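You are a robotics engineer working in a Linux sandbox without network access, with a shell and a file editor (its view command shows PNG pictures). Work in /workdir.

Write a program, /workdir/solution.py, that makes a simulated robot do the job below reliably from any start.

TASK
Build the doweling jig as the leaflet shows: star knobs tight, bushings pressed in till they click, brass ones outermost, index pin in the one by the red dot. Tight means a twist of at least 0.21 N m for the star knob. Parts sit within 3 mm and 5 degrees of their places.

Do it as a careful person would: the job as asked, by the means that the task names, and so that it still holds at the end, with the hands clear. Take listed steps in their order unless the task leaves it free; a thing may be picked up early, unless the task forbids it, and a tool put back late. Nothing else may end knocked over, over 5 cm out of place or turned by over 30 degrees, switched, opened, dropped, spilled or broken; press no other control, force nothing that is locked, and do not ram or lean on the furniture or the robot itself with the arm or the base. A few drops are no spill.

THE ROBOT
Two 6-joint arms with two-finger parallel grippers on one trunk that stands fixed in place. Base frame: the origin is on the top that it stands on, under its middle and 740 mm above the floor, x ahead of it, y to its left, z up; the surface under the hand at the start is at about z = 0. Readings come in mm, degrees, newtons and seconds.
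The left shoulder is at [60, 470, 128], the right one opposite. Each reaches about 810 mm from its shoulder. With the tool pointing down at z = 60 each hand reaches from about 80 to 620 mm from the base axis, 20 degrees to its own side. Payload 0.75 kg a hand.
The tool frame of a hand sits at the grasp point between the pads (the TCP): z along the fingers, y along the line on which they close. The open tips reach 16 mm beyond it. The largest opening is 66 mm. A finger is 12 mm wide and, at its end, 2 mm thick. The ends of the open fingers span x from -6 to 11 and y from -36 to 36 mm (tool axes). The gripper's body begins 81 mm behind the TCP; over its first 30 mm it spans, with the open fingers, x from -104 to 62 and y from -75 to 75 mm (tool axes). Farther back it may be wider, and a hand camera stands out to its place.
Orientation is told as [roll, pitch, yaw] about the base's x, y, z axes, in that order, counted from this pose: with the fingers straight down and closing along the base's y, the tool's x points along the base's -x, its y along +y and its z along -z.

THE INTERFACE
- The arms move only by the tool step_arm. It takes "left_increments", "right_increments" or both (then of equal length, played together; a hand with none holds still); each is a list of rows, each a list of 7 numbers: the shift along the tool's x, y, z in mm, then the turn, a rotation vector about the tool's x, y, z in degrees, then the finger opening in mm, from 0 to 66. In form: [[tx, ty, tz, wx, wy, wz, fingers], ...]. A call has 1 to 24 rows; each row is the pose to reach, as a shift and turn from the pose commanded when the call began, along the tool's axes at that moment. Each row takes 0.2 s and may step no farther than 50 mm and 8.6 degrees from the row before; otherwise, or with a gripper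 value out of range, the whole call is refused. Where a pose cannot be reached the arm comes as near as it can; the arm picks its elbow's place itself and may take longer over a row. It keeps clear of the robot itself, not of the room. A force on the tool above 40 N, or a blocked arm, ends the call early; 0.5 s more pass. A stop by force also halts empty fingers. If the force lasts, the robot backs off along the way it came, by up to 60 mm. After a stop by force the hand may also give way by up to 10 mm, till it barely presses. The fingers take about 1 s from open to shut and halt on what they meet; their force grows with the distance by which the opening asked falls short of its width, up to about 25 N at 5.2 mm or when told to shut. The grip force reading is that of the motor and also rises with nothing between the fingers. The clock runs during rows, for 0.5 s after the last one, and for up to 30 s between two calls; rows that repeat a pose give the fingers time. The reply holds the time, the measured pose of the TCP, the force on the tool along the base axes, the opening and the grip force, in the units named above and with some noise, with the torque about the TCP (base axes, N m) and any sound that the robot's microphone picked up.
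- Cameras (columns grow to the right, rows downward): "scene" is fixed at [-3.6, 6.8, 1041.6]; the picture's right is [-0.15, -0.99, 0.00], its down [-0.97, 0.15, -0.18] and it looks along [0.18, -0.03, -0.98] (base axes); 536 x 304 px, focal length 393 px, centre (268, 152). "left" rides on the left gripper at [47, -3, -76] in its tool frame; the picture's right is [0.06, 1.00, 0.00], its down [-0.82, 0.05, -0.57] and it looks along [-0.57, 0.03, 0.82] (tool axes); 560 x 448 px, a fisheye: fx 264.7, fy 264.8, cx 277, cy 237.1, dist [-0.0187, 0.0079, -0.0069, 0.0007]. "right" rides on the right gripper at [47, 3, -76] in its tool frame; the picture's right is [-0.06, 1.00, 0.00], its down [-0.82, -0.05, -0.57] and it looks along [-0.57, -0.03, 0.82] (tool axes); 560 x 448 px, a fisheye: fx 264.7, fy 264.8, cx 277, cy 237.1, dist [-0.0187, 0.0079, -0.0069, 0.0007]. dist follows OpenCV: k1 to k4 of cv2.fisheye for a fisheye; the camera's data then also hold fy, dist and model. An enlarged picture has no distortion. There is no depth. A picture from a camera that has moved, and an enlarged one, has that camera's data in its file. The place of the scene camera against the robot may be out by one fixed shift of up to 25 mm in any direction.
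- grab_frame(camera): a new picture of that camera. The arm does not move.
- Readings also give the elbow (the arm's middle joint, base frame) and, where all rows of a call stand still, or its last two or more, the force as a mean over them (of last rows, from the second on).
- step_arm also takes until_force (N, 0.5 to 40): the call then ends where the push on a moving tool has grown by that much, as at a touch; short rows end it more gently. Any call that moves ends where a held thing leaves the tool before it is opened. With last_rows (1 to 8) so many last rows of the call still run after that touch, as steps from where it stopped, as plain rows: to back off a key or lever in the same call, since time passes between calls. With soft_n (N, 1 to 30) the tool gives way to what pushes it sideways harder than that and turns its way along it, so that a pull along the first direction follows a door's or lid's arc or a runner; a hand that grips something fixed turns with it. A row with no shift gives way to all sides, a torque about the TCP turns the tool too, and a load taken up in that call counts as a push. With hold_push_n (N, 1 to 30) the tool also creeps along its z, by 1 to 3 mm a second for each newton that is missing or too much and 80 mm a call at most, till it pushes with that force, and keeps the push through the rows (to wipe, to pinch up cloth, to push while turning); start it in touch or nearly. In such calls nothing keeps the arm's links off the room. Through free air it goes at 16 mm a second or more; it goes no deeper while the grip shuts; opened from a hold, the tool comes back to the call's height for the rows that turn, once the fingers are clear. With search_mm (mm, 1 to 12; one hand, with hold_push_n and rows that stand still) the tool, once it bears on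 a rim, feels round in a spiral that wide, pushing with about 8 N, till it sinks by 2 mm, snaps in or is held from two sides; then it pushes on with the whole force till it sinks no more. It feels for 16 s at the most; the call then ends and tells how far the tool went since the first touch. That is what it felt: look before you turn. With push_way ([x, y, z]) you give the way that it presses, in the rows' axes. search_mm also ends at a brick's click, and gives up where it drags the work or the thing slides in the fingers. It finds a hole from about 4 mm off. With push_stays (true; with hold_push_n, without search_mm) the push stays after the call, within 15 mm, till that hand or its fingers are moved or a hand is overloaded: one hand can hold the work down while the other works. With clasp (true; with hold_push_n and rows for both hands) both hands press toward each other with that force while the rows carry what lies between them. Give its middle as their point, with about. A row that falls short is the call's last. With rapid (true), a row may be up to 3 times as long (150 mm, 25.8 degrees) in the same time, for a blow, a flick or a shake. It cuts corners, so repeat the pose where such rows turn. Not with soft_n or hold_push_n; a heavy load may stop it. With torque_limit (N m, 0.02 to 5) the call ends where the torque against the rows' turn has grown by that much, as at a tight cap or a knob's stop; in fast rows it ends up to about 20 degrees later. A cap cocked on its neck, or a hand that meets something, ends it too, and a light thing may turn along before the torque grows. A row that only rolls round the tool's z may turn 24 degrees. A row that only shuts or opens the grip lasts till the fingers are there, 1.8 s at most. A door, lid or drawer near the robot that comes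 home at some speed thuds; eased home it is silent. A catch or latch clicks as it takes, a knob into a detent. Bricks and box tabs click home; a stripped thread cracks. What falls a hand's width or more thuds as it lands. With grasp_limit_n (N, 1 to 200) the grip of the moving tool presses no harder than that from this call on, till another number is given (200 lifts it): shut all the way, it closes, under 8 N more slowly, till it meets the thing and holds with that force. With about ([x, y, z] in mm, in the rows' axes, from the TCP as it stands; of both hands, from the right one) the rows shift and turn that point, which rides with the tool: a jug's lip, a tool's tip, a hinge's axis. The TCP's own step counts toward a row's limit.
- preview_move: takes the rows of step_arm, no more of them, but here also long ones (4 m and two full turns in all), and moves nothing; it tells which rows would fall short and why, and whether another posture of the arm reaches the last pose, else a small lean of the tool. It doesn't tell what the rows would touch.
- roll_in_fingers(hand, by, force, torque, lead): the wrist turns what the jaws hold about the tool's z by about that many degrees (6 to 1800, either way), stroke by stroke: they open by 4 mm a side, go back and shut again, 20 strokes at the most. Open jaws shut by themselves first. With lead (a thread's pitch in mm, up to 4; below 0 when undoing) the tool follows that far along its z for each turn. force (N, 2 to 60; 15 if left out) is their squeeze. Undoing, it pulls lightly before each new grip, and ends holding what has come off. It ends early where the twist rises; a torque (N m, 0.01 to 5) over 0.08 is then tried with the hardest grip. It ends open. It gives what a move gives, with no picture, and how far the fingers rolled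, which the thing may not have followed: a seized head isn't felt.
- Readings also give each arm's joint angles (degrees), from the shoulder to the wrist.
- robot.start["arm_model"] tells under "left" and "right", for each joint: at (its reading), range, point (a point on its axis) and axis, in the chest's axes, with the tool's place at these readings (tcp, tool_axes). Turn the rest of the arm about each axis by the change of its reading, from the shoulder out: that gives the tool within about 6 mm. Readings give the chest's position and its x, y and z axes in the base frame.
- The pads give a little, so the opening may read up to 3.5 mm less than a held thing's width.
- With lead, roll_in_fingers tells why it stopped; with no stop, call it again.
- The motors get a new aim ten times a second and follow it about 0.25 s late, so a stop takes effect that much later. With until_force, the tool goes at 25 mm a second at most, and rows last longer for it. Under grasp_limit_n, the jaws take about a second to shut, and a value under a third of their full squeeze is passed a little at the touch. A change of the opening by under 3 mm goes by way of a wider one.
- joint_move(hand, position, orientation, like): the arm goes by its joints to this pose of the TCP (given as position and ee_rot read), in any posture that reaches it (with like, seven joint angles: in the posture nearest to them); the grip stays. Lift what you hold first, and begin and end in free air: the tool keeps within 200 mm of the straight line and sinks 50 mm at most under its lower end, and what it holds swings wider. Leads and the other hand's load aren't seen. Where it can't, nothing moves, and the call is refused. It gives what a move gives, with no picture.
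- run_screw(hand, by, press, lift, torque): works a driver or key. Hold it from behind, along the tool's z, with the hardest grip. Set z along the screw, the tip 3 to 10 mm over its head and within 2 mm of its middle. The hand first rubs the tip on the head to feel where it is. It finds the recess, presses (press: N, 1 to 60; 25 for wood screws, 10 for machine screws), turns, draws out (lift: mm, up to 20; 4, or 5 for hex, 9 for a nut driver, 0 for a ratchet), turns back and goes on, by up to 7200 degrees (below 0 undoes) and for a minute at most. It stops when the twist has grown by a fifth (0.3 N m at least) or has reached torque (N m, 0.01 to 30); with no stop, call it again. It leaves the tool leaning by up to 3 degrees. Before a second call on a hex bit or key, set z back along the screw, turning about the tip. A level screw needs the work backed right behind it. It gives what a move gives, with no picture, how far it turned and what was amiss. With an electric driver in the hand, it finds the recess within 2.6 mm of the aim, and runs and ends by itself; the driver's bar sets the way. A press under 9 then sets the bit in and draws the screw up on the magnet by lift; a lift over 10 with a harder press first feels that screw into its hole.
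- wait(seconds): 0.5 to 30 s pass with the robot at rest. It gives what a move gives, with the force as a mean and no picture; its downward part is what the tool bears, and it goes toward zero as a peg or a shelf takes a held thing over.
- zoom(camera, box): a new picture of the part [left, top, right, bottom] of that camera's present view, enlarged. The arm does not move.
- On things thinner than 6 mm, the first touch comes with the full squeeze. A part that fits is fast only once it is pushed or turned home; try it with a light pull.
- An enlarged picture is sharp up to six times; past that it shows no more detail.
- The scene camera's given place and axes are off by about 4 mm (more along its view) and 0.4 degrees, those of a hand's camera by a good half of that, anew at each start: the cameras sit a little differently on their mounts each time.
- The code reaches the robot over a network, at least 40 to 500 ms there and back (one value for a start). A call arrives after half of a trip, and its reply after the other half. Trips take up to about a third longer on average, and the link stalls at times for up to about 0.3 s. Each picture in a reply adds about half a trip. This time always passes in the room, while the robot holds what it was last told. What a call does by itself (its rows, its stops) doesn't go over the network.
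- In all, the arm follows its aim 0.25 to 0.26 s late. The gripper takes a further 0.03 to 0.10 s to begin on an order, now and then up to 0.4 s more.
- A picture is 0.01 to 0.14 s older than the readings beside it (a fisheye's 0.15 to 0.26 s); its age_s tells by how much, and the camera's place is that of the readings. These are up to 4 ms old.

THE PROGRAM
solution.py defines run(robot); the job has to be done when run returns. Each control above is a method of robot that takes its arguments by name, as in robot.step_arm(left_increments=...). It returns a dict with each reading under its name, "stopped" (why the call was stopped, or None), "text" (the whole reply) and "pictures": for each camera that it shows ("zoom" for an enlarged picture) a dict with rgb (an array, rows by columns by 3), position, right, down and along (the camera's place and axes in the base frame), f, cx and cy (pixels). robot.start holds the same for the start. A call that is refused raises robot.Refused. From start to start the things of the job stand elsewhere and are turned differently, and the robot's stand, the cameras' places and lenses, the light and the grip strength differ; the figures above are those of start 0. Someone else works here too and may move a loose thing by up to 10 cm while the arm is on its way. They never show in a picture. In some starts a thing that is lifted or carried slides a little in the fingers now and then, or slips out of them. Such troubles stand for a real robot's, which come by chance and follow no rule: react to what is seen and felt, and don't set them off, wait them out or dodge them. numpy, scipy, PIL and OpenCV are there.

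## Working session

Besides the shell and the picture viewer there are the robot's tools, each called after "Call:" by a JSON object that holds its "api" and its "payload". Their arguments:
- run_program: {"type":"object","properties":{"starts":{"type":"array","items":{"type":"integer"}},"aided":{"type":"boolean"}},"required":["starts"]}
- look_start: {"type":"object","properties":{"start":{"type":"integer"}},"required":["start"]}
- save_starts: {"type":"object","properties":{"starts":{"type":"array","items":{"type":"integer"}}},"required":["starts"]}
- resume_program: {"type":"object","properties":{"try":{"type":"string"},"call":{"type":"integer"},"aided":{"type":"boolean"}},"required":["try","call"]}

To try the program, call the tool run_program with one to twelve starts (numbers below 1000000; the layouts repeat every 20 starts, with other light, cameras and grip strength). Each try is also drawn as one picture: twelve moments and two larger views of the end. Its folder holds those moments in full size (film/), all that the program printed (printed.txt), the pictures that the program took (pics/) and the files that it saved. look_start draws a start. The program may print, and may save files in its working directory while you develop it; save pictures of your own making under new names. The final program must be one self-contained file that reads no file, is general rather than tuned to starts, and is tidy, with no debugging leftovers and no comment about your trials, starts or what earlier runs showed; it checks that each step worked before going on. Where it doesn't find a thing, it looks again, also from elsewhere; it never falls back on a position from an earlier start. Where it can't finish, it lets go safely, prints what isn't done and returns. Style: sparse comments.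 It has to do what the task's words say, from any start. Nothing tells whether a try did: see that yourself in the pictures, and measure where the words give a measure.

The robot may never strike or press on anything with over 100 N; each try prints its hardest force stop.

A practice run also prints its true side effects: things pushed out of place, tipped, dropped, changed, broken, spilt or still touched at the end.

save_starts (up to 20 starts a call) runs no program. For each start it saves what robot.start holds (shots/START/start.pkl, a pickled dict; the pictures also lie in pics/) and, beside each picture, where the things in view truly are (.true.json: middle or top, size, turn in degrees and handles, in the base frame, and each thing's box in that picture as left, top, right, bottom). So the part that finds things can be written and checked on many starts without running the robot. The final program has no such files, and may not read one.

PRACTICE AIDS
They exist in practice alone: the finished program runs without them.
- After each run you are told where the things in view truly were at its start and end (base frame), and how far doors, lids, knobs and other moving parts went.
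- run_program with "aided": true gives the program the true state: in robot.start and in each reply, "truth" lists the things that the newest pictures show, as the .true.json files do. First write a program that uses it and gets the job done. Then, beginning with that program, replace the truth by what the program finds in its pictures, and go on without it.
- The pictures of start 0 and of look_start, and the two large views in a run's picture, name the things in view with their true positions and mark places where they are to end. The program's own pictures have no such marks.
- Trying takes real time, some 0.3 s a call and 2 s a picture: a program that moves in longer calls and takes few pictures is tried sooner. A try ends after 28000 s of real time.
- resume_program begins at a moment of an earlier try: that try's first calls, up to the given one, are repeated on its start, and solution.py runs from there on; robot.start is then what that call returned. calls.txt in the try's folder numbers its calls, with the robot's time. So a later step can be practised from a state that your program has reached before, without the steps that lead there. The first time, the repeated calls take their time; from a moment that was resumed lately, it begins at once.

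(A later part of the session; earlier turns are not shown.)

```bash
cd /workdir; ls; wc -l src/*; ls runs | tail -20
```

```text
an_aim.py
batch.py
build.py
calib1.py
cq.py
cqr.py
data.py
det1.py
det2.py
det3.py
dev.py
devtail.py
dims.py
e1.py
e2.py
e3.py
e4.py
e5.py
e6.py
e7.py
ed.py
ev.py
exp1.py
exp2.py
exp3.py
exp4.py
exp5.py
exp6.py
exp7.py
exphelp.py
fing.py
fitdev.py
geo.py
jl.py
kin.py
lag.py
lag2.py
lag3.py
lag4.py
lags.pkl
lint.py
mosaic.py
off.py
pics
pnp.pkl
pnp_all.py
replay.py
runs
shots
slides.py
solution.py
src
src_018
src_021
src_024
src_v1
st.py
start0
stops.py
t1.py
t2.py
t3.py
tile.py
tq.py
tq2.py
view
wide.pkl
wide.py
x_aim.py
x_drop.py
x_miss.py
x_reach.py
x_slip.py
  105 src/a_geom.py
  286 src/b_shapes.py
  182 src/c_view.py
  139 src/d_belief.py
  262 src/e_arm.py
   98 src/f_cell.py
  101 src/g_search.py
  111 src/h_move.py
  267 src/i_find.py
  505 src/j_job.py
 2056 total
025_start165
025_start173
025_start178
026_start162
026_start163
026_start165
026_start173
027_start161
027_start162
027_start163
027_start165
027_start173
028_start162
028_start163
028_start165
029_start163
029_start165
029_start166
029_start167
029_start168
```

```bash
cd /workdir; cat src/a_geom.py src/b_shapes.py src/c_view.py
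```

```text
"""Builds the doweling jig: plate, washers, star knobs, bushings, index pin."""
from contextlib import suppress
from dataclasses import dataclass
from itertools import pairwise, product

import cv2
import numpy as np
from scipy import ndimage
from scipy.spatial.transform import Rotation

UP = np.array([0.0, 0.0, 1.0])
TOOL_DOWN = np.diag([-1.0, 1.0, -1.0])
DEG = np.pi / 180


# ---------------------------------------------------------------- poses

def pose(p=(0, 0, 0), R=None):
    T = np.eye(4)
    T[:3, 3] = p
    if R is not None:
        T[:3, :3] = R
    return T


def inv(T):
    return pose(-T[:3, :3].T @ T[:3, 3], T[:3, :3].T)


def apply(T, X):
    return np.asarray(X, float) @ T[:3, :3].T + T[:3, 3]


def turn(v):
    return cv2.Rodrigues(np.asarray(v, float))[0]


def turn_of(R):
    return Rotation.from_matrix(R).as_rotvec()


def yawed(deg):
    return turn([0, 0, deg * DEG])


def yaw_of(T):
    return np.arctan2(T[1, 0], T[0, 0]) / DEG


def tilt_of(T):
    return np.arccos(np.clip(T[2, 2], -1, 1)) / DEG


def flat(x, y, z, yaw=0.0):
    return pose([x, y, z], yawed(yaw))


def raised(T, mm):
    return pose([0, 0, mm]) @ T


def nudge(d):
    return pose(d[:3], turn(d[3:]))


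def gap(A, B):
    """The shift and turn that lead from A to B, in A's axes."""
    D = inv(A) @ B
    return np.r_[D[:3, 3], turn_of(D[:3, :3])]


def wrap(deg, period=360):
    return (deg + period / 2) % period - period / 2


def unit(v):
    v = np.asarray(v, float)
    return v / np.maximum(np.linalg.norm(v, axis=-1, keepdims=True), 1e-12)


def skew(v):
    return np.array([[0, -v[2], v[1]], [v[2], 0, -v[0]], [-v[1], v[0], 0.0]])


def align(a, b):
    """The least turn that takes direction a to direction b."""
    axis = np.cross(unit(a), unit(b))
    return turn(unit(axis) * np.arctan2(np.linalg.norm(axis), unit(a) @ unit(b)))


def apart(A, B):
    return np.linalg.norm((A - B)[:2, 3])


def differ(A, B, mm, deg):
    shift, angle = np.linalg.norm(gap(A, B).reshape(2, 3), axis=1)
    return shift > mm or angle > deg * DEG


def lack(value, least):
    return np.maximum(least - np.asarray(value), 0)


def ball(p, r):
    return np.asarray(p) + r * np.vstack([np.eye(3), -np.eye(3)])


# ---------------------------------------------------------------- shapes

class Shape:
    """Edges to look for and solids that hide them or stand in the way, in a part's own frame."""

    def __init__(self):
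        self.lines, self.loops, self.barrels = [], [], []
        self.boxes, self.drums = [], []

    def solid(self, lo, hi, at=np.eye(4)):
        self.boxes.append((np.array(lo, float), np.array(hi, float), inv(at)))
        return self

    def box(self, lx, ly, z0, z1):
        corners = [(-lx / 2, -ly / 2), (lx / 2, -ly / 2), (lx / 2, ly / 2), (-lx / 2, ly / 2)]
        for a, b in zip(corners, corners[1:] + corners[:1]):
            self.lines += [((*a, z1), (*b, z1)), ((*a, z0), (*b, z0)), ((*a, z0), (*a, z1))]
        return self.solid((*corners[0], z0), (*corners[2], z1))

    def drum(self, x, y, r, z0, z1):
        self.drums.append((np.array([x, y], float), r, z0, z1))
        return self

    def rim(self, x, y, z, r, lobes=0.0, smooth=False):
        """A level ring; a smooth one shows only where it is the outline."""
        self.loops.append((np.array([x, y, z], float), r, lobes, smooth))
        return self

    def lathe(self, x, y, profile, smooth=()):
        """A turned part, given as (radius, height) from its foot up."""
        for r, z in profile:
            self.rim(x, y, z, r, smooth=z in smooth)
        for (r0, z0), (r1, z1) in zip(profile, profile[1:]):
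            if z1 > z0:
                self.drum(x, y, min(r0, r1), z0, z1)
            if r0 == r1:
                self.barrels.append((np.array([x, y], float), r0, z0, z1))
        return self

    def edges(self, eye, step):
        """Points and tangents about `step` mm apart, as seen from `eye`."""
        lines = list(self.lines)
        for c, r, z0, z1 in self.barrels:
            d = eye[:2] - c
            if np.linalg.norm(d) > r > step / 5:
                half = np.arccos(r / np.linalg.norm(d))
                for a in np.arctan2(d[1], d[0]) + np.array([-half, half]):
                    p = c + r * np.array([np.cos(a), np.sin(a)])
                    lines.append(((*p, z0), (*p, z1)))
        X, T = [np.zeros((0, 3))], [np.zeros((0, 3))]
        for a, b in lines:
            a, b = np.array(a, float), np.array(b, float)
            n = max(1, int(np.linalg.norm(b - a) / step))
            X.append(a + (np.arange(n)[:, None] + 0.5) / n * (b - a))
            T.append(np.tile(unit(b - a), (n, 1)))
        for c, r, lobes, smooth in self.loops:
            a = np.linspace(0, 2 * np.pi, max(int(14 * min(r / step, 1)), int(2 * np.pi * r / step)), endpoint=False)
            a = a[:len(a) * (len(a) > 5)]
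            if smooth:
                a = a[np.c_[np.cos(a), np.sin(a)] @ (eye - c)[:2] < r]
            out, along = np.c_[np.cos(a), np.sin(a), 0 * a], np.c_[-np.sin(a), np.cos(a), 0 * a]
            radius = (r + lobes * np.cos(6 * a))[:, None]
            X.append(c + radius * out)
            T.append(unit(radius * along - (6 * lobes * np.sin(6 * a))[:, None] * out))
        return np.vstack(X), np.vstack(T)

    def cloud(self):
        """Points that mark out the shape."""
        rims = [c + r * yawed(a)[0] for c, r, _, _ in self.loops for a in range(0, 360, 60 if r > 7 else 120)]
        feet = [(*c, z0) for c, _, z0, _ in self.drums]
        edges = [p for a, b in self.lines for p in np.linspace(a, b, int(np.linalg.norm(np.subtract(a, b)) / 22) + 1)]
        return np.array(rims + feet + edges)

    def hides(self, eye, X, slack=0.15):
        """Which of the points X lie behind this shape's solids."""
        d = X - eye + 1e-9
        hidden = np.zeros(len(X), bool)
        for lo, hi, T in self.boxes:
            t0, t1 = ((side - apply(T, eye)) / (d @ T[:3, :3].T) for side in (lo + slack, hi - slack))
            enter, leave = np.minimum(t0, t1).max(1), np.maximum(t0, t1).min(1)
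            hidden |= (enter < leave) & (enter < 1) & (leave > 0)
        for c, r, z0, z1 in self.drums:
            o = eye[:2] - c
            a, b = (d[:, :2] ** 2).sum(1), d[:, :2] @ o
            root = np.sqrt(np.maximum(b * b - a * (o @ o - (r - slack) ** 2), 0))
            t0, t1 = (z0 + slack - eye[2]) / d[:, 2], (z1 - slack - eye[2]) / d[:, 2]
            enter = np.maximum((-b - root) / a, np.minimum(t0, t1))
            leave = np.minimum((-b + root) / a, np.maximum(t0, t1))
            hidden |= (enter < leave) & (enter < 1) & (leave > 0)
        return hidden

    def distance(self, X):
        """How far the points X lie outside the solids."""
        beyond = [np.maximum(lo - apply(T, X), apply(T, X) - hi) for lo, hi, T in self.boxes]
        beyond += [np.stack([np.linalg.norm(X[..., :2] - c, axis=-1) - r,
                             np.maximum(z0 - X[..., 2], X[..., 2] - z1)], -1) for c, r, z0, z1 in self.drums]
        return np.min([np.linalg.norm(np.maximum(b, 0), axis=-1) + np.minimum(b.max(-1), 0) for b in beyond], 0)


class Group:
    """Several shapes, each at its pose, seen as one."""

    def __init__(self, members):
        self.members = members

    def edges(self, eye, step):
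        found = [(T, *shape.edges(apply(inv(T), eye), step)) for shape, T in self.members]
        return np.vstack([apply(T, X) for T, X, _ in found]), np.vstack([along @ T[:3, :3].T for T, _, along in found])

    def hides(self, eye, X, slack=0.15):
        return np.any([shape.hides(apply(inv(T), eye), apply(inv(T), X), slack) for shape, T in self.members], 0)


# A part's frame sits in the middle of its top face (the fence's: of its wood).
FENCE_H, STUD_H, STUD_X = 30.0, 22.5, 108.0
PLATE_H, STUD_Y, SEAT_Y, DOT_X = 12.0, 11.0, -16.5, -100.0
STEEL_X, BRASS_X = (-16.0, 16.0, -48.0, 48.0), (80.0, -80.0)
HEAD_H, PIN_HEAD_H, PIN_STANDS, PITCH = 9.0, 18.0, 16.7, 1.25
STAND_H, PEGS_X, PEG_H = 10.0, (-25.0, 25.0), 16.0
POCKETS = list(product((-75.0, -25.0, 25.0, 75.0), (-26.0, 26.0)))
TIP_Z, TIP_X, OPEN = 16.0, (9.1, -0.9), 66.0


@dataclass(eq=False)
class Kind:
    """A sort of part. It looks the same every `period` degrees (0: round), is gripped `depth` below its top,
    has to be drawn `draw` out of its store and meets its seat `entry` above its final place, with the fingers
    at most `lean` off its axis. Once fallen, it may lie at `tilts` or stick in a thing, standing out by `stows`,
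    and counts as found where a share `plain` of its edges shows."""
    name: str
    shape: Shape
    height: float
    period: float = 0.0
    width: float = 0.0
    depth: float = 0.0
    draw: float = 8.0
    entry: float = 0.0
    offset: float = 3.5
    sunk: float = 0.0
    lean: float = 45.0
    tilts: tuple = ()
    stows: tuple = ()
    plain: float = 0.7

    @property
    def opening(self):
        return min(1.3 * self.width + 6, OPEN)

    @property
    def big(self):
        return self.period >= 180

    def clearance(self, grip):
        """How far above its seat the part has to stay for the fingertips to keep off what lies below."""
        tips = apply(inv(grip), [(x, 0, TIP_Z) for x in TIP_X])
        return lack(tips[:, 2].min() + self.height - self.sunk, 1.5)

    def grip(self, lean):
        """The part's pose between fingers that lean by so many degrees against its axis."""
        pad = min(self.depth / 2, 4)
        return pose([self.offset, 0, TIP_Z - pad], turn([0, lean * DEG, 0]) @ TOOL_DOWN) @ pose([0, 0, self.depth - pad])

    def suits(self, grip):
        """Whether the part can be set in when it lies so between the fingers."""
        off = grip[:3, 3] - self.grip(0)[:3, 3]
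        if self.lean == 0 and np.linalg.norm(off[:2]) > 3:
            return False
        return 180 - tilt_of(grip) < self.lean + 4 and (not self.period or abs(off[2]) < 0.28 * max(self.depth, 16))

    @property
    def mark(self):
        """The point at which it shows most."""
        return np.array([0, 0, -min(self.height, PIN_HEAD_H) / 2])

    def standing(self, top=None):
        return [flat(0, 0, top or self.height, deg) for deg in range(0, self.period or 1, 20)]

    def lying(self):
        """Its poses on the ground when it has toppled, with its mark over the origin."""
        poses = []
        for tilt, deg in product(self.tilts, range(0, 360, 24)):
            R = yawed(deg) @ turn([0, tilt * DEG, 0]) @ yawed(self.period / 2)
            poses.append(pose([*(-R @ self.mark)[:2], -(self.shape.cloud() @ R[2]).min()], R))
        return poses


def fence_shape():
    shape = Shape().box(259.8, 35.8, 1 - FENCE_H, 0)
    for x in (-STUD_X, STUD_X):
        shape.lathe(x, 0, [(3.95, 0), (3.95, STUD_H - 1), (3.05, STUD_H)])
    return shape


def plate_shape():
    shape = Shape().box(260, 58, -PLATE_H, 0).rim(DOT_X, SEAT_Y, 0, 5)
    for x in (-STUD_X, STUD_X):
        shape.rim(x, STUD_Y, 0, 4.3)
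    for x in STEEL_X + BRASS_X:
        shape.rim(x, SEAT_Y, 0, 6.1)
    return shape


def knob_shape():
    shape = Shape().rim(0, 0, 0, 14.22, 1.08).rim(0, 0, -1.5, 15.92, 1.17, True).rim(0, 0, -11.4, 15.92, 1.17)
    return shape.drum(0, 0, 14.7, -11.4, -1.5).drum(0, 0, 13.2, -11.4, 0).drum(0, 0, 9, -24, -11.4)


def bushing_shape():
    profile = [(5.3, -21), (6, -20), (6, -HEAD_H), (8.5, -HEAD_H), (8.5, -0.8), (7.7, 0)]
    return Shape().lathe(0, 0, profile).rim(0, 0, 0, 5.0)


def pin_shape():
    profile = [(2.9, -47), (3.95, -46.2), (3.95, -PIN_HEAD_H), (7.5, 1 - PIN_HEAD_H), (7.5, -2.1), (6, 0)]
    return Shape().lathe(0, 0, profile, smooth=[-2.1])


def washer_shape():
    return Shape().lathe(0, 0, [(12.1, -3.7), (12.1, -0.4), (11.7, 0)], smooth=[-0.4]).rim(0, 0, 0, 4.4)


def stand_shape():
    shape = Shape().box(90, 40, -STAND_H, 0)
    for x in PEGS_X:
        shape.drum(x, 0, 4, 0, PEG_H - 5)
    return shape


FENCE = Kind("fence", fence_shape(), FENCE_H, 180, width=36, depth=20)
PLATE = Kind("plate", plate_shape(), PLATE_H, 360, width=58, depth=10, draw=25, entry=STUD_H)
WASHER = Kind("washer", washer_shape(), 4, width=24, depth=5, entry=STUD_H - PLATE_H, stows=(PEG_H,))
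KNOB = Kind("star knob", knob_shape(), 24, 60, width=30, depth=16, entry=STUD_H - PLATE_H - 4, offset=0, lean=0,
            tilts=(62, 90), stows=(33,), plain=0.58)
BUSHING = Kind("bushing", bushing_shape(), 21, width=17, depth=7, draw=17, entry=PLATE_H, sunk=PLATE_H, lean=20,
               tilts=(90,), stows=(HEAD_H,))
PIN = Kind("index pin", pin_shape(), 47, width=15, depth=13, draw=36, entry=47 - PIN_STANDS, tilts=(90,),
           stows=(PIN_STANDS, PIN_STANDS + HEAD_H), plain=0.45)
BLOCK = Kind("bushing block", Shape().box(200, 100, -35.5, 0), 36, 180)
STAND = Kind("washer stand", stand_shape(), STAND_H, 180)

# The leaflet leans back from its frame, which sits in the middle of its front edge.
SLOPE = pose(R=turn([0, 22 * DEG, 0]))
LEAFLET = Shape().solid((0, -210, 0), (60, 210, 286), SLOPE).solid((110, -210, 0), (193, 210, 120))
POLE = Shape().drum(0, 0, 48, 0, 55).drum(-4, 0, 36, 0, 115).solid((-90, -20, 110), (10, 20, 420))
ARM_BASE = Shape().drum(0, 0, 108, 0, 22).drum(0, 0, 68, 0, 150).solid((-200, -60, 0), (0, 60, 60))


def finger_lines(opening, side):
    """The outline of a fingertip as its own hand's camera sees it: flank, end, inner edge."""
    y = side * opening / 2
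    front, back = np.array([TIP_X[0], y, TIP_Z]), np.array([TIP_X[1], y, TIP_Z])
    heel = front + [0, side * 1.9, 0]
    flank, inner = np.array([0.197, side * 0.444, -1]), np.array([-0.349, side * 0.097, -1])
    return [(heel + 22 * flank, heel + 1.5 * flank), (front - [0.7, 0, 0], back + [0.7, 0, 0]),
            (back + 1.5 * inner, back + 35 * inner)]


def finger_shape(opening):
    shape = Shape()
    shape.lines = finger_lines(opening, -1) + finger_lines(opening, 1)
    return shape


def behind_fingers(eye, X, opening):
    """Which points, in the tool's frame, the fingers cover."""
    rays = unit(X - eye)
    hidden = np.zeros(len(X), bool)
    for side in (-1, 1):
        inside = np.array([3, side * (opening / 2 + 3), 0]) - eye
        normals = [unit(np.cross(a - eye, b - eye)) for a, b in finger_lines(opening, side)]
        flank, end, inner = (rays @ normal * np.sign(inside @ normal) > -0.006 for normal in normals)
        hidden |= (flank | (rays @ [-0.82, 0, -0.57] > 0.02)) & end & inner
    return hidden


def hand_cloud(opening):
    """Points on the fingers and on the gripper's body, in the tool's frame."""
    fingers = [(x, side * y, TIP_Z - s) for s in (0, 6, 13, 22, 34, 50, 70) for side in (-1, 1)
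               for x in np.linspace(TIP_X[1] - 0.35 * min(s, 50), TIP_X[0] + 0.2 * s, 3)
               for y in (opening / 2, opening / 2 + 2 + 0.45 * min(s, 60))]
    body = [(x, y, z) for x in np.linspace(-104, 62, 8) for y in np.linspace(-75, 75, 7) for z in (-81, -125)
            if x in (-104, 62) or abs(y) == 75]
    wrist = [(x, y, z) for x in (-45, 45) for y in (-45, 45) for z in (-170, -220)]
    return np.array(fingers + body + wrist + [(60, 0, -70)])


# ---------------------------------------------------------------- pictures

class View:
    """One picture with its lens."""

    def __init__(self, picture):
        self.rgb = np.ascontiguousarray(picture["rgb"], dtype=np.uint8)
        self.h, self.w = self.rgb.shape[:2]
        U, _, Vt = np.linalg.svd(np.column_stack([picture[k] for k in ("right", "down", "along")]))
        self.stated = pose(picture["position"], U @ Vt)
        self.f = np.array([picture["f"], picture.get("fy", picture["f"])], float)
        self.c = np.array([picture["cx"], picture["cy"]], float) - 0.5
        self.dist = picture["dist"] if picture.get("model") == "fisheye" else None
        self.tones = np.sqrt(self.rgb.astype(np.float32) + 8)
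        self._maps = None
        self.arm, self.q, self.opening, self.white = None, None, 0.0, np.ones(3)

    def bend(self, angle):
        a2, k = angle * angle, self.dist
        return 1 + a2 * (k[0] + a2 * (k[1] + a2 * (k[2] + a2 * k[3])))

    def project(self, X):
        if self.dist is None:
            return X[..., :2] / np.maximum(X[..., 2:], 1e-3) * self.f + self.c
        r = np.maximum(np.hypot(X[..., 0], X[..., 1]), 1e-9)
        angle = np.minimum(np.arctan2(r, X[..., 2]), 1.5)
        return X[..., :2] * (angle * self.bend(angle) / r)[..., None] * self.f + self.c

    def rays(self, uv):
        m = (np.asarray(uv, float) - self.c) / self.f
        if self.dist is None:
            return unit(np.concatenate([m, np.ones_like(m[..., :1])], -1))
        r = np.maximum(np.linalg.norm(m, axis=-1), 1e-9)
        angle = r
        for _ in range(6):
            angle = r / self.bend(angle)
        return np.concatenate([m * (np.sin(angle) / r)[..., None], np.cos(angle)[..., None]], -1)

    def shows(self, uv, margin=4):
        inside = (uv > margin).all(-1) & (uv < [self.w - 1 - margin, self.h - 1 - margin]).all(-1)
        if self.dist is not None:
            inside &= np.linalg.norm(uv - self.c, axis=-1) < 1.02 * self.f[0]
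        return inside

    def sample(self, image, uv):
        uv = uv.astype(np.float32)
        return cv2.remap(image, uv[..., 0], uv[..., 1], cv2.INTER_LINEAR, borderMode=cv2.BORDER_REPLICATE)

    def colours(self):
        """Brightness, yellowness and redness, with the camera's cast taken out."""
        rgb = cv2.GaussianBlur(self.rgb.astype(np.float32), (0, 0), 0.8)
        burnt = np.clip((rgb.min(2, keepdims=True) - 215) / 35, 0, 1)
        r, g, b = np.moveaxis(rgb / self.white ** (1 - burnt), 2, 0).astype(np.float32)
        yellow = (g - b) / (g + b + 20)
        return (r + g + b) / 3, yellow, (r - g) / (r + g + 20) - np.maximum(yellow, 0)

    def edge_maps(self):
        """How surely each pixel lies on a sharp edge, for eight directions of its normal."""
        if self._maps is None:
            fine, soft = (cv2.GaussianBlur(self.tones, (0, 0), s) for s in (0.9, 3.5))
            gx, gy = (cv2.Sobel(fine - 0.7 * soft, cv2.CV_32F, *d, scale=1 / 8) for d in ((1, 0), (0, 1)))
            xx, xy, yy = (gx * gx).sum(2), (gx * gy).sum(2), (gy * gy).sum(2)
            size = np.sqrt(xx + yy)
            normal = np.arctan2(2 * xy, xx - yy)
            strength = size * size / (size * size + (2.5 * np.median(size) + 0.03) ** 2)
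            strength *= size > 0.75 * cv2.dilate(size, np.ones((3, 3), np.uint8))
            self._maps = np.stack([255 * strength * np.maximum(np.cos(normal - k * np.pi / 4), 0) ** 2
                                   for k in range(8)]).astype(np.uint8)
        return self._maps

    def nearest_edges(self, uv, normal, reach):
        """Offset, contrast and polarity of the best edge within `reach` pixels along each normal."""
        s = np.arange(-reach - 2, reach + 2.01, 0.5)
        along = normal[:, ::-1] * [-1, 1]
        grid = uv[:, None] + s[None, :, None] * normal[:, None]
        profile = sum(self.sample(self.tones, grid + k * along[:, None]) for k in (-1.2, 0, 1.2)) / 3
        slope = 2 * ndimage.gaussian_filter1d(profile, 1.4, axis=1, order=1, mode="nearest")
        size = np.linalg.norm(slope, axis=2)
        peak = (size[:, 1:-1] >= size[:, :-2]) & (size[:, 1:-1] > size[:, 2:]) & (abs(s[1:-1]) <= reach)
        merit = peak * size[:, 1:-1] / (size[:, 1:-1] + 0.5) * np.exp(-0.5 * (s[1:-1] / reach) ** 2)
        i, k = np.arange(len(uv)), merit.argmax(1) + 1
        a, b, c = size[i, k - 1], size[i, k], size[i, k + 1]
        offset = s[k] + 0.25 * np.clip((a - c) / np.minimum(a - 2 * b + c, -1e-9), -2, 2)
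        return offset, b * (merit.max(1) > 0), np.sign(slope[i, k].sum(1))


class Outline:
    """A shape's visible edges in one view, for a guess of its pose in the camera's frame."""

    def __init__(self, view, shape, T, hidden, spacing=7.0):
        eye = inv(T)[:3, 3]
        X, along = shape.edges(eye, max(spacing * np.linalg.norm(eye) / view.f[0], 0.4))
        inside = apply(T, X)
        keep = (inside[:, 2] > 10) & view.shows(view.project(inside)) & ~shape.hides(eye, X) & ~hidden(inside)
        keep &= np.linalg.norm(np.cross(unit(X - eye), along), axis=1) > 0.15
        self.X, inside = X[keep], inside[keep]
        self.uv = view.project(inside)
        t = unit(view.project(apply(T, self.X + 0.05 * along[keep])) - self.uv)
        self.normal = t[:, ::-1] * [1, -1]
        steps = np.diag([1e-2] * 3 + [1e-4] * 3)
        self.flow = np.stack([(view.project(apply(T @ nudge(d), self.X)) - self.uv) / d.sum() for d in steps], -1)
        self.J = np.einsum("ni,nij->nj", self.normal, self.flow)
        # The few points on a bar's ends count as much as the many on its sides.
        across = unit(self.J[:, :2])
        share = ((across @ np.linalg.inv(across.T @ across + 5 * np.eye(2))) * across).sum(1) + 1e-9
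        self.share = share / max(share.sum(), 1e-9)


def likely_poses(view, outline, T, cov, count):
    """Tries the outline at all places that `cov` allows and gives the best few."""
    pick = np.searchsorted(np.cumsum(outline.share), (np.arange(110) + 0.5) / 110)
    uv, normal, flow = outline.uv[pick], outline.normal[pick], outline.flow[pick]
    root = np.linalg.cholesky(cov + 1e-12 * np.eye(6))
    _, sizes, modes = np.linalg.svd((flow @ root).reshape(-1, 6) / np.sqrt(len(uv)), full_matrices=False)
    cell, nodes = 1.0, np.zeros((1, 0))
    while np.prod(np.maximum(5 * sizes / cell, 1)) > 40000:
        cell *= 1.08
    for size in np.maximum(sizes, 1e-6):
        steps = np.arange(-int(3.4 * size / cell), 3.4 * size / cell) * cell / size
        nodes = np.c_[np.repeat(nodes, len(steps), 0), np.tile(steps, len(nodes))]
        nodes = nodes[(nodes ** 2).sum(1) < 12]
    moves = nodes @ modes @ root.T
    blot = np.ones((2 * int(cell * 0.65) + 1,) * 2, np.uint8)
    maps = np.stack([cv2.dilate(m, blot) for m in view.edge_maps()]) / np.float32(255)
    maps -= maps.mean(0) * 0.8
    maps[:, [0, -1]] = maps[:, :, [0, -1]] = 0.1
    way = np.rint(np.arctan2(normal[:, 1], normal[:, 0]) / (np.pi / 8)).astype(int) % 8
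    u, v = (np.clip(np.float32(uv[:, k] + 0.5) + np.float32(moves) @ np.float32(flow[:, k].T), 0, size - 1).astype(np.int16)
            for k, size in enumerate((view.w, view.h)))
    score = maps[way, v, u].mean(1) - 0.004 * (nodes ** 2).sum(1)
    poses, least = [], score.max() - 0.12
    while len(poses) < count and score.max() > least:
        poses.append(T @ nudge(moves[score.argmax()]))
        score[np.linalg.norm((nodes - nodes[score.argmax()]) * sizes, axis=1) < 1.5 * cell + 0.8] = -9
    return poses, max(2.5, 1.6 * cell)


class Fit:
    """A shape pulled onto the picture's edges, held back by what was known of its pose."""

    def __init__(self, view, shape, T, prior, cov, hidden, reach, expected):
        self.T, self.quality, self.count, self.surprise, self.merit = T, 0.0, 0, 0.0, 0.0
        hold = np.zeros((7, 7))
        hold[:6, :6] = np.linalg.inv(cov + 1e-12 * np.eye(6))
        hold[6, 6] = 1 / 0.25 ** 2
        for reach in [r for r in reach * 0.65 ** np.arange(8) if r > 2] + [2.0, 2.0]:
            outline = Outline(view, shape, self.T, hidden)
            if len(outline.uv) < 12:
                return
            offset, contrast, polarity = view.nearest_edges(outline.uv, outline.normal, reach)
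            # The seventh unknown is how far glare moves all edges toward their dark side.
            J = np.c_[outline.J, polarity]
            trust = np.clip((contrast - 0.05) / 0.3, 0, 1) * min(1, 60 / len(J)) / 0.4 ** 2
            back, d = np.r_[gap(self.T, prior), 0], np.zeros(7)
            for k in range(8):
                weight = trust / (1 + ((offset - J @ d) / max(0.6 * reach * 0.75 ** k, 0.7)) ** 2) ** 2
                H, b = J.T @ (weight[:, None] * J), J.T @ (weight * offset)
                d = np.linalg.solve(H + hold, b + hold @ back)
            self.T = self.T @ nudge(d[:6])
        b, glare = b - H[:, :6] @ d[:6], H[6, 6] + hold[6, 6]
        self.H = H[:6, :6] - np.outer(H[:6, 6], H[6, :6]) / glare
        self.b = b[:6] - H[:6, 6] * b[6] / glare
        self.X, self.count = outline.X, len(J)
        self.met = (abs(offset - J @ d) < 0.9) * np.clip((contrast - 0.05) / 0.15, 0, 1)
        self.quality = self.met @ outline.share
        back = gap(self.T, prior)
        self.surprise = back @ hold[:6, :6] @ back
        self.merit = self.quality * min(1, self.count / expected) ** 0.5 - 0.003 * self.surprise

    def bears_out(self, least):
        return self.quality >= least and self.surprise < 30


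def best_fit(view, shape, T, cov, hidden, spread=None):
    outline = Outline(view, shape, T, hidden)
    if len(outline.uv) < 12:
        return None
    poses, reach = likely_poses(view, outline, T, cov if spread is None else spread, 5)
    fits = [Fit(view, shape, start, T, cov, hidden, reach, len(outline.uv)) for start in poses]
    return max(fits, key=lambda fit: fit.merit)
```

```bash
cd /workdir; cat src/d_belief.py src/e_arm.py
```

```text
# ---------------------------------------------------------------- what is known

SLOTS = 25


def doubt(mm, deg):
    return np.diag(np.r_[np.broadcast_to(mm, 3), np.broadcast_to(deg, 3) * DEG] ** 2)


def adjoint(T):
    A = np.zeros((6, 6))
    A[:3, :3] = A[3:, 3:] = T[:3, :3]
    A[:3, 3:] = skew(T[:3, 3]) @ T[:3, :3]
    return A


class Frame:
    """A pose, with how it depends on the unknowns."""

    def __init__(self, T, J=None):
        self.T, self.J = T, np.zeros((6, 6 * SLOTS)) if J is None else J

    def __matmul__(self, other):
        other = other if isinstance(other, Frame) else Frame(other)
        return Frame(self.T @ other.T, adjoint(inv(other.T)) @ self.J + other.J)

    def inverse(self):
        return Frame(inv(self.T), -adjoint(self.T) @ self.J)


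class Belief:
    """One Kalman filter over the arms' errors and the parts' poses."""

    def __init__(self):
        self.value, self.rows = {}, {}
        self.P = np.zeros((6 * SLOTS, 6 * SLOTS))

    def pick(self, key):
        return np.eye(6, 6 * SLOTS, self.rows[key].start)

    def frame(self, key):
        return Frame(self.value[key], self.pick(key))

    def set(self, key, frame, noise):
        frame = frame if isinstance(frame, Frame) else Frame(frame)
        rows = self.rows.setdefault(key, slice(6 * len(self.rows), 6 * len(self.rows) + 6))
        cross = frame.J @ self.P
        self.P[rows], self.P[:, rows] = cross, cross.T
        self.P[rows, rows] = cross @ frame.J.T + noise
        self.value[key] = frame.T

    def loosen(self, key, noise):
        self.P[self.rows[key], self.rows[key]] += noise

    def fade(self, key, kept, noise):
        value = nudge(kept * gap(np.eye(4), self.value[key]))
        self.set(key, Frame(value, kept * self.pick(key)), (1 - kept * kept) * noise)

    def cov(self, frame):
        return frame.J @ self.P @ frame.J.T

    def observe(self, predict, T, H, b, noise):
        """Takes in a measured pose T with information H and gradient b."""
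        before, dx = dict(self.value), np.zeros(len(self.P))
        for _ in range(3):
            frame = predict()
            gain = self.P @ frame.J.T @ np.linalg.inv(np.eye(6) + H @ (self.cov(frame) + noise))
            dx = gain @ (b + H @ (gap(frame.T, T) + frame.J @ dx))
            for key, value in before.items():
                d = dx[self.rows[key]]
                self.value[key] = value + d if value.ndim == 1 else value @ nudge(d)
        self.P -= gain @ H @ frame.J @ self.P
        self.P = (self.P + self.P.T) / 2


class Part:
    """A thing whose pose is kept against what carries it: the table, a hand or another part."""

    def __init__(self, belief, kind, name):
        self.belief, self.kind, self.shape, self.name = belief, kind, kind.shape, name
        self.parent, self.known, self.last = None, False, None
        self.seat, self.turned, self.fast, self.company = None, 0.0, False, []

    def frame(self):
        own = self.belief.frame(self)
        return self.parent.frame() @ own if self.parent else own

    @property
    def T(self):
        return self.frame().T

    @property
    def local(self):
        return self.belief.value[self]

    @property
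    def root(self):
        """The part that has to move for this one to move."""
        return self.parent.root if isinstance(self.parent, Part) else self

    @property
    def placed(self):
        return self.known and self.root.known

    @property
    def held(self):
        return self.known and self.parent is not None and not isinstance(self.parent, Part)

    def cloud(self):
        return apply(self.T, self.shape.cloud())

    def put(self, parent, T, noise):
        self.parent, self.known = parent, True
        self.belief.set(self, T, noise)

    def hand_to(self, parent, noise):
        self.put(parent, parent.frame().inverse() @ self.frame() if parent else self.frame(), noise)

    def turn(self, deg):
        """Names another of its like sides the front."""
        self.put(self.parent, self.belief.frame(self) @ flat(0, 0, 0, deg), 0)

    def lose(self):
        if self.known:
            self.last = self.T
            self.hand_to(None, doubt(1, 1))
        self.known = False

    def loosen(self, mm, deg):
        self.belief.loosen(self, doubt(mm, deg))

    def rests(self):
        """Takes in that the part stands upright on the table."""
        T = self.T
        level = pose([*T[:2, 3], self.kind.height], align(T[:3, 2], UP) @ T[:3, :3])
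        H = np.diag([0, 0, 1 / 0.2 ** 2, 1 / (0.1 * DEG) ** 2, 1 / (0.1 * DEG) ** 2, 0])
        self.belief.observe(self.frame, level, H, np.zeros(6), 0)


# ---------------------------------------------------------------- arms

JOINTS = [0, 1, 3, 4, 5, 6]
SHOULDER, WRIST, ROLL = np.array([[0, 1, 0, 0, 0, 0], [0, 0, 0, 1, 1, 1], [0, 0, 0, 0, 0, 1]])
SHAKE = np.array([3.5, -3.5, 3.5, -3.5, 2.5, -1.5, 0.8, -0.4, 0]) * DEG
UPPER_ARM, FOREARM, HAND = 305.9, 300.0, 199.8
JOINT_STIFFNESS = np.array([8.0, 8.0, 8.0, 3.0, 3.0, 3.0]) / DEG
SCATTER = np.diag(np.array([0.18, 0.45, 0.4, 0.15, 0.27, 0.25]) * DEG) ** 2


class Trouble(Exception):
    """A step that did not go as it should."""


def facing(p, heading):
    return pose(p, yawed(heading) @ TOOL_DOWN)


def lean_and_heading(T):
    lean = align(-UP, T[:3, 2])
    return turn_of(lean), yaw_of(lean.T @ T[:3, :3] @ TOOL_DOWN)


class Arm:
    """One arm: where its tool truly is, and moves that allow for the joints' friction."""

    def __init__(self, cell, side):
        self.cell, self.belief, self.side = cell, cell.belief, side
        start = cell.robot.start
        model = start["arm_model"][side]
        chest = pose(start["chest position"], np.array(start["chest axes"]).T)
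        self.zero = np.array(model["at"])[JOINTS] * DEG
        self.range = np.array(model["range"])[JOINTS] * DEG
        self.points = apply(chest, np.array(model["point"])[JOINTS])
        self.axes = unit(np.array(model["axis"])[JOINTS] @ chest[:3, :3].T)
        U, _, Vt = np.linalg.svd(np.array(model["tool_axes"]).T)
        self.tip = chest @ pose(model["tcp"], U @ Vt)
        self.shoulder = self.points[1]
        self.fisheye = View(start["pictures"][side])
        self.mount = inv(self.stated(start)) @ self.fisheye.stated
        knuckles = np.vstack([self.fisheye.rgb[280:330, u:u + 40].reshape(-1, 3) for u in (20, 500)]).mean(0) + 1
        self.white = knuckles / knuckles.mean()
        self.belief.set((side, "base"), pose(self.shoulder), doubt([8, 6, 3], [0.4, 0.4, 0.01]))
        self.belief.set((side, "joints"), np.zeros(6), np.diag(np.array([1, 0.5, 0.5, 2.7, 2.7, 2.7]) * DEG) ** 2)
        self.belief.set((side, "mount"), self.mount, doubt([2, 2, 3], 0.3))
        self.belief.set((side, "flex"), np.eye(4), doubt(0.4, 0.08))
        self.q, self.anchor, self.asked = self.zero, self.zero, OPEN
        self.held, self.parked, self.missed = None, False, []
        self.read(start)
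        self.forget_command()

    def chain(self, q):
        """The tool's pose for these joint angles, and its Jacobian in the tool's axes."""
        T, points, axes = np.eye(4), [], []
        for p, a, angle in zip(self.points, self.axes, q - self.zero):
            points.append(apply(T, p))
            axes.append(T[:3, :3] @ a)
            R = turn(a * angle)
            T = T @ pose(p - R @ p, R)
        T, axes = T @ self.tip, np.array(axes)
        return T, np.hstack([np.cross(axes, T[:3, 3] - points) @ T[:3, :3], axes @ T[:3, :3]]).T

    def solve(self, T, q):
        for _ in range(25):
            now, J = self.chain(q)
            step = np.linalg.solve(J, gap(now, T))
            q = q + step * min(1, 0.3 / max(abs(step).max(), 1e-9))
            if abs(step).max() < 1e-4:
                return q
        raise Trouble(f"the {self.side} arm cannot reach {T[:3, 3].round()}")

    def stated(self, reply):
        R = Rotation.from_euler("xyz", reply[self.side + "_ee_rot"], degrees=True).as_matrix()
        return pose(reply[self.side + "_position"], R @ TOOL_DOWN)

    def read(self, reply):
        stated = self.stated(reply)
        self.opening = reply[self.side + "_gripper_width"]
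        self.force = np.array(reply[self.side + "_contact_force"])
        self.twist = abs(reply[self.side + "_moment"] @ stated[:3, 2])
        way = gap(self.chain(self.q)[0], stated)
        kept = np.exp(-np.linalg.norm(way[:3]) / 250 - np.linalg.norm(way[3:]) / (80 * DEG))
        self.belief.fade((self.side, "flex"), kept, doubt(0.4, 0.08))
        self.belief.set((self.side, "noise"), np.eye(4), doubt(0.12, 0.05))
        self.q = self.solve(stated, np.array(reply[self.side + "_joint angles"])[JOINTS] * DEG)

    def frame(self, q=None):
        belief, side = self.belief, self.side
        T, J = self.chain((self.q if q is None else q) + belief.value[side, "joints"])
        links = Frame(pose(-self.shoulder) @ T, J @ belief.pick((side, "joints")))
        return belief.frame((side, "base")) @ links @ belief.frame((side, "flex")) @ belief.frame((side, "noise"))

    @property
    def T(self):
        return self.frame().T

    def camera(self, q=None):
        return self.frame(q) @ self.belief.frame((self.side, "mount"))

    def joints_for(self, T, near):
        value, side = self.belief.value, self.side
        links = pose(self.shoulder) @ inv(value[side, "base"]) @ T @ inv(value[side, "flex"])
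        return self.solve(links, near + value[side, "joints"]) - value[side, "joints"]

    def dead_band(self, q):
        """The middle and half the width of the range in which each joint's command leaves it stuck."""
        reach = np.linalg.norm((self.chain(q)[0][:3, 3] - self.shoulder)[:2])
        load = reach / 500 * bool(self.held and self.held.kind.big)
        low = -np.array([0.12, np.clip(reach / 232 - 0.12, 0.75, 2.3) + 0.4 * load, 0.92, 0.1, 0.14 + 0.15 * load, 0.17])
        high = np.array([0.12, -0.17 - 0.27 * load, -0.04, 0.1, 0.14 + 0.1 * load, 0.17])
        return (high + low) / 2 * DEG, (high - low) / 2 * DEG

    def forget_command(self):
        self.command = self.q + self.dead_band(self.q)[0]
        self.vague = np.diag(np.array([0.2, 0.4, 0.4, 0.2, 0.4, 1.0]) * DEG) ** 2

    def send(self, rows, command, options):
        """Rows count from the robot's last command, which is known only by how the joints followed."""
        self.asked = rows[-1][6]
        reply = self.cell.call("step_arm", **{self.side + "_increments": np.array(rows).tolist()}, **options)
        (A, before), (B, after) = self.chain(self.command), self.chain(command)
        carry = np.linalg.solve(after, adjoint(inv(B) @ A) @ before)
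        self.command, self.vague = command, carry @ self.vague @ carry.T + (0.01 * DEG) ** 2 * np.eye(6)
        if reply["stopped"] or "out of reach" in reply["text"]:
            self.forget_command()
        return reply

    def bearing(self, p):
        return np.arctan2(p[1] - self.shoulder[1], p[0] - self.shoulder[0]) / DEG

    def roll(self, T):
        return wrap(lean_and_heading(T)[1] - self.bearing(T[:3, 3]))

    def posture(self, T):
        """The elbow's place, the wrist's distance from the shoulder, and the wrist's bend and roll."""
        wrist = apply(T, [0, 0, -HAND]) - self.shoulder
        far = np.linalg.norm(wrist)
        rise = np.arcsin(wrist[2] / far) + np.arccos(min((UPPER_ARM ** 2 + far ** 2 - FOREARM ** 2) / (2 * UPPER_ARM * far), 1))
        elbow = UPPER_ARM * (np.cos(rise) * unit(wrist * [1, 1, 0]) + np.sin(rise) * UP)
        x, y, z = unit(wrist - elbow) @ T[:3, :3]
        return elbow + self.shoulder, far, np.arccos(z) / DEG, np.arctan2(y, -x) / DEG

    def slack(self, T):
        """How far the pose keeps from the limits of the arm, and the elbow from the wall."""
        elbow, far, bend, _ = self.posture(T)
        return min(596 - far, far - 150, 3 * (120 - bend), 3 * (bend - 15), elbow[1] - self.cell.wall - 62)

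    def eased(self, T):
        """T, leant toward or away from the shoulder as far as these limits ask."""
        axis = np.cross(unit((T[:3, 3] - self.shoulder) * [1, 1, 0]), UP)
        leant = (pose(T[:3, 3], turn(axis * deg * DEG) @ T[:3, :3]) for deg in sorted(range(-45, 46), key=abs))
        return next((other for other in leant if self.slack(other) >= 0), T)

    def line(self, A, B, step=15.0):
        """Poses from A to B that turn the way the wrist can."""
        a, b = (np.r_[T[:3, 3], lean_and_heading(T)[0] / DEG, self.bearing(T[:3, 3]) + self.roll(T)] for T in (A, B))
        n = int(max(np.linalg.norm((b - a)[:3]), 3 * np.linalg.norm((b - a)[3:])) / step) + 2
        return [pose(x[:3], turn(x[3:6] * DEG) @ yawed(x[6]) @ TOOL_DOWN) for x in np.linspace(a, b, n)]

    def play(self, joints, opening=None, then=None, push=0.0, touching=False, rest=1, driven=True, **options):
        """One call through these joint angles, after which the fingers may go to `then`. `push` (N) bears down
        without bending the wrist away. Joints that are `driven` are led by as much as their friction asks."""
        self.asked = self.asked if opening is None else opening
        joints, origin, aims, way = np.array([self.q, *joints]), inv(self.chain(self.command)[0]), [], np.zeros(6)
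        for k, q in enumerate(joints[1:], 1):
            change = q - joints[k - 1]
            change = np.where(abs(change) > 0.04 * DEG, change, joints[-1] - joints[k - 1])
            way = np.where(abs(change) > 0.06 * DEG, np.sign(change), way) * driven
            (T, J), (middle, half) = self.chain(q), self.dead_band(q)
            bear = J[:3].T @ -T[2, :3] * push / 1000 / JOINT_STIFFNESS
            lag = middle + half * np.where(way, way, np.sign(bear) * (abs(bear) > 0.05 * DEG))
            aims.append(gap(np.eye(4), origin @ self.chain(q + lag + bear)[0]) / ([1] * 3 + [DEG] * 3))
        rows = [np.zeros(6)]
        for aim in aims + aims[-1:] * rest:
            step = aim - rows[-1]
            rows.append(rows[-1] + step / max(1, np.linalg.norm(step[:3]) / 49, np.linalg.norm(step[3:]) / 8.5))
        openings = [self.asked] * len(aims) + [self.asked if then is None else then] * rest
        reply = self.send(np.c_[rows[1:], openings], q + lag + bear, options)
        moved = (way != 0) & (np.ptp(joints, axis=0) > 0.4 * DEG)
        if moved.any() and not (touching or push or reply["stopped"]):
            gain = self.vague[:, moved] @ np.linalg.inv((self.vague + SCATTER)[moved][:, moved])
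            self.command = self.command + gain @ (self.q + lag - self.command)[moved]
            self.vague = self.vague - gain @ self.vague[moved]
        return reply

    def follow(self, path, pace=36.0, **options):
        """Along a path at `pace` mm a row at the most, easing in and out."""
        steps = np.array([gap(A, B) for A, B in zip(path, path[1:])])
        rows = np.maximum(np.linalg.norm(steps[:, :3], axis=1) / pace, np.linalg.norm(steps[:, 3:], axis=1) / (7 * DEG))
        marks = np.r_[0, np.cumsum(rows + 1e-9)]
        calls = int(marks[-1] / 19.5) + 1
        for begin in np.arange(calls) * marks[-1] / calls:
            n = int(np.ceil(marks[-1] / calls + min(2, 2 * marks[-1])))
            speed = np.minimum(1, np.minimum(np.arange(1, n + 1), np.arange(n, 0, -1)) / 3)
            joints = [self.q]
            for x in np.interp(begin + np.cumsum(speed) / speed.sum() * marks[-1] / calls, marks, range(len(path))):
                i = min(int(x), len(steps) - 1)
                joints.append(self.joints_for(path[i] @ nudge(steps[i] * (x - i)), joints[-1]))
            reply = self.play(joints[1:], **options)
            if reply["stopped"]:
                raise Trouble(f"the {self.side} arm {reply['stopped']}")

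    def go(self, T, pace=36.0, **options):
        self.follow(self.line(self.T, T), pace, **options)

    def rise(self, mm, pace=12.0, **options):
        self.go(self.eased(raised(self.T, mm)), pace, **options)

    def short_of(self, T, mm):
        """The pose from which the shoulder alone lowers the tool onto T."""
        axis = np.cross(UP, unit((T[:3, 3] - self.shoulder) * [1, 1, 0]))
        R = turn(-axis * mm / np.linalg.norm((T[:3, 3] - self.shoulder)[:2]))
        return pose(self.shoulder - R @ self.shoulder, R) @ T

    def to_go(self, T, tip):
        """The turns of shoulder and wrist that bring a point of the tool to where it lies at T."""
        joints = [1, 3, 4, 5]
        J = (adjoint(pose(-np.asarray(tip, float))) @ self.chain(self.q)[1])[[0, 1, 2, 5]][:, joints]
        change = np.zeros(6)
        change[joints] = np.linalg.solve(J, gap(self.T @ pose(tip), T @ pose(tip))[[0, 1, 2, 5]])
        return change

    def aim(self, T, tip, mm=0.35, deg=3.0):
        """Sets the wrist so that the shoulder alone leads to T. A shake of the last joint keeps the others from sticking."""
        for ease in np.linspace(1, 2.5, 6):
            change = self.to_go(T, tip) * WRIST
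            if np.linalg.norm(change[3:5]) * (HAND + tip[2]) < ease * mm and abs(change[5]) < ease * deg * DEG:
                return
            q = self.q + change
            self.play([q + ROLL * angle for angle in SHAKE], touching=True, driven=False)
            self.command = self.command + self.q - q

    def dip(self, T, tip, **options):
        change = self.to_go(T, tip) * SHOULDER
        n = int(abs(change[1]) / (0.25 * DEG)) + 1
        return self.play([self.q + change * k / n for k in range(1, n + 1)][-20:], **options)

    def wiggle(self, T, tip, mm, push):
        """Feels round T in a spiral, bearing down and twisting the held part to and fro by a millimetre."""
        twist = min(SHAKE[0], 1 / np.linalg.norm(apply(self.held.local, self.held.shape.cloud())[:, :2], axis=1).max())
        spiral = [self.to_go(pose(mm * min(k / 14, 1) * yawed(k * 45)[0]) @ T, tip) + ROLL * twist * (-1) ** k for k in range(1, 22)]
        self.play([self.q + change * WRIST for change in spiral + [self.to_go(T, tip)]], push=push)

    def spin(self, deg, rate=24.0, lead=0.0, then=None, **options):
        """Rolls the last joint alone, clockwise as seen from above."""
        rows = [[0, 0, lead * share, 0, 0, deg * share, self.asked]
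                for share in np.linspace(0, 1, int(np.ceil(abs(deg) / rate)) + 1)[1:]]
        command = self.command + ROLL * deg * DEG * self.chain(self.q)[1][5, 5]
        command = self.solve(self.chain(command)[0] @ pose([0, 0, lead]), command)
        return self.send(rows + rows[-1:] + [[*rows[-1][:6], then]] * 2 * (then is not None), command, options)

    def hover(self, **options):
        """Back to the anchor with all joints but the last. While that one turns, the others hardly stick."""
        self.play([np.r_[self.anchor[:5], self.q[5]]], driven=False, **options)

    def fingers(self, opening):
        self.play([self.q], then=opening, rest=2)

    def grips(self, kind):
        return -3.5 < self.opening - kind.width < 4.5
```

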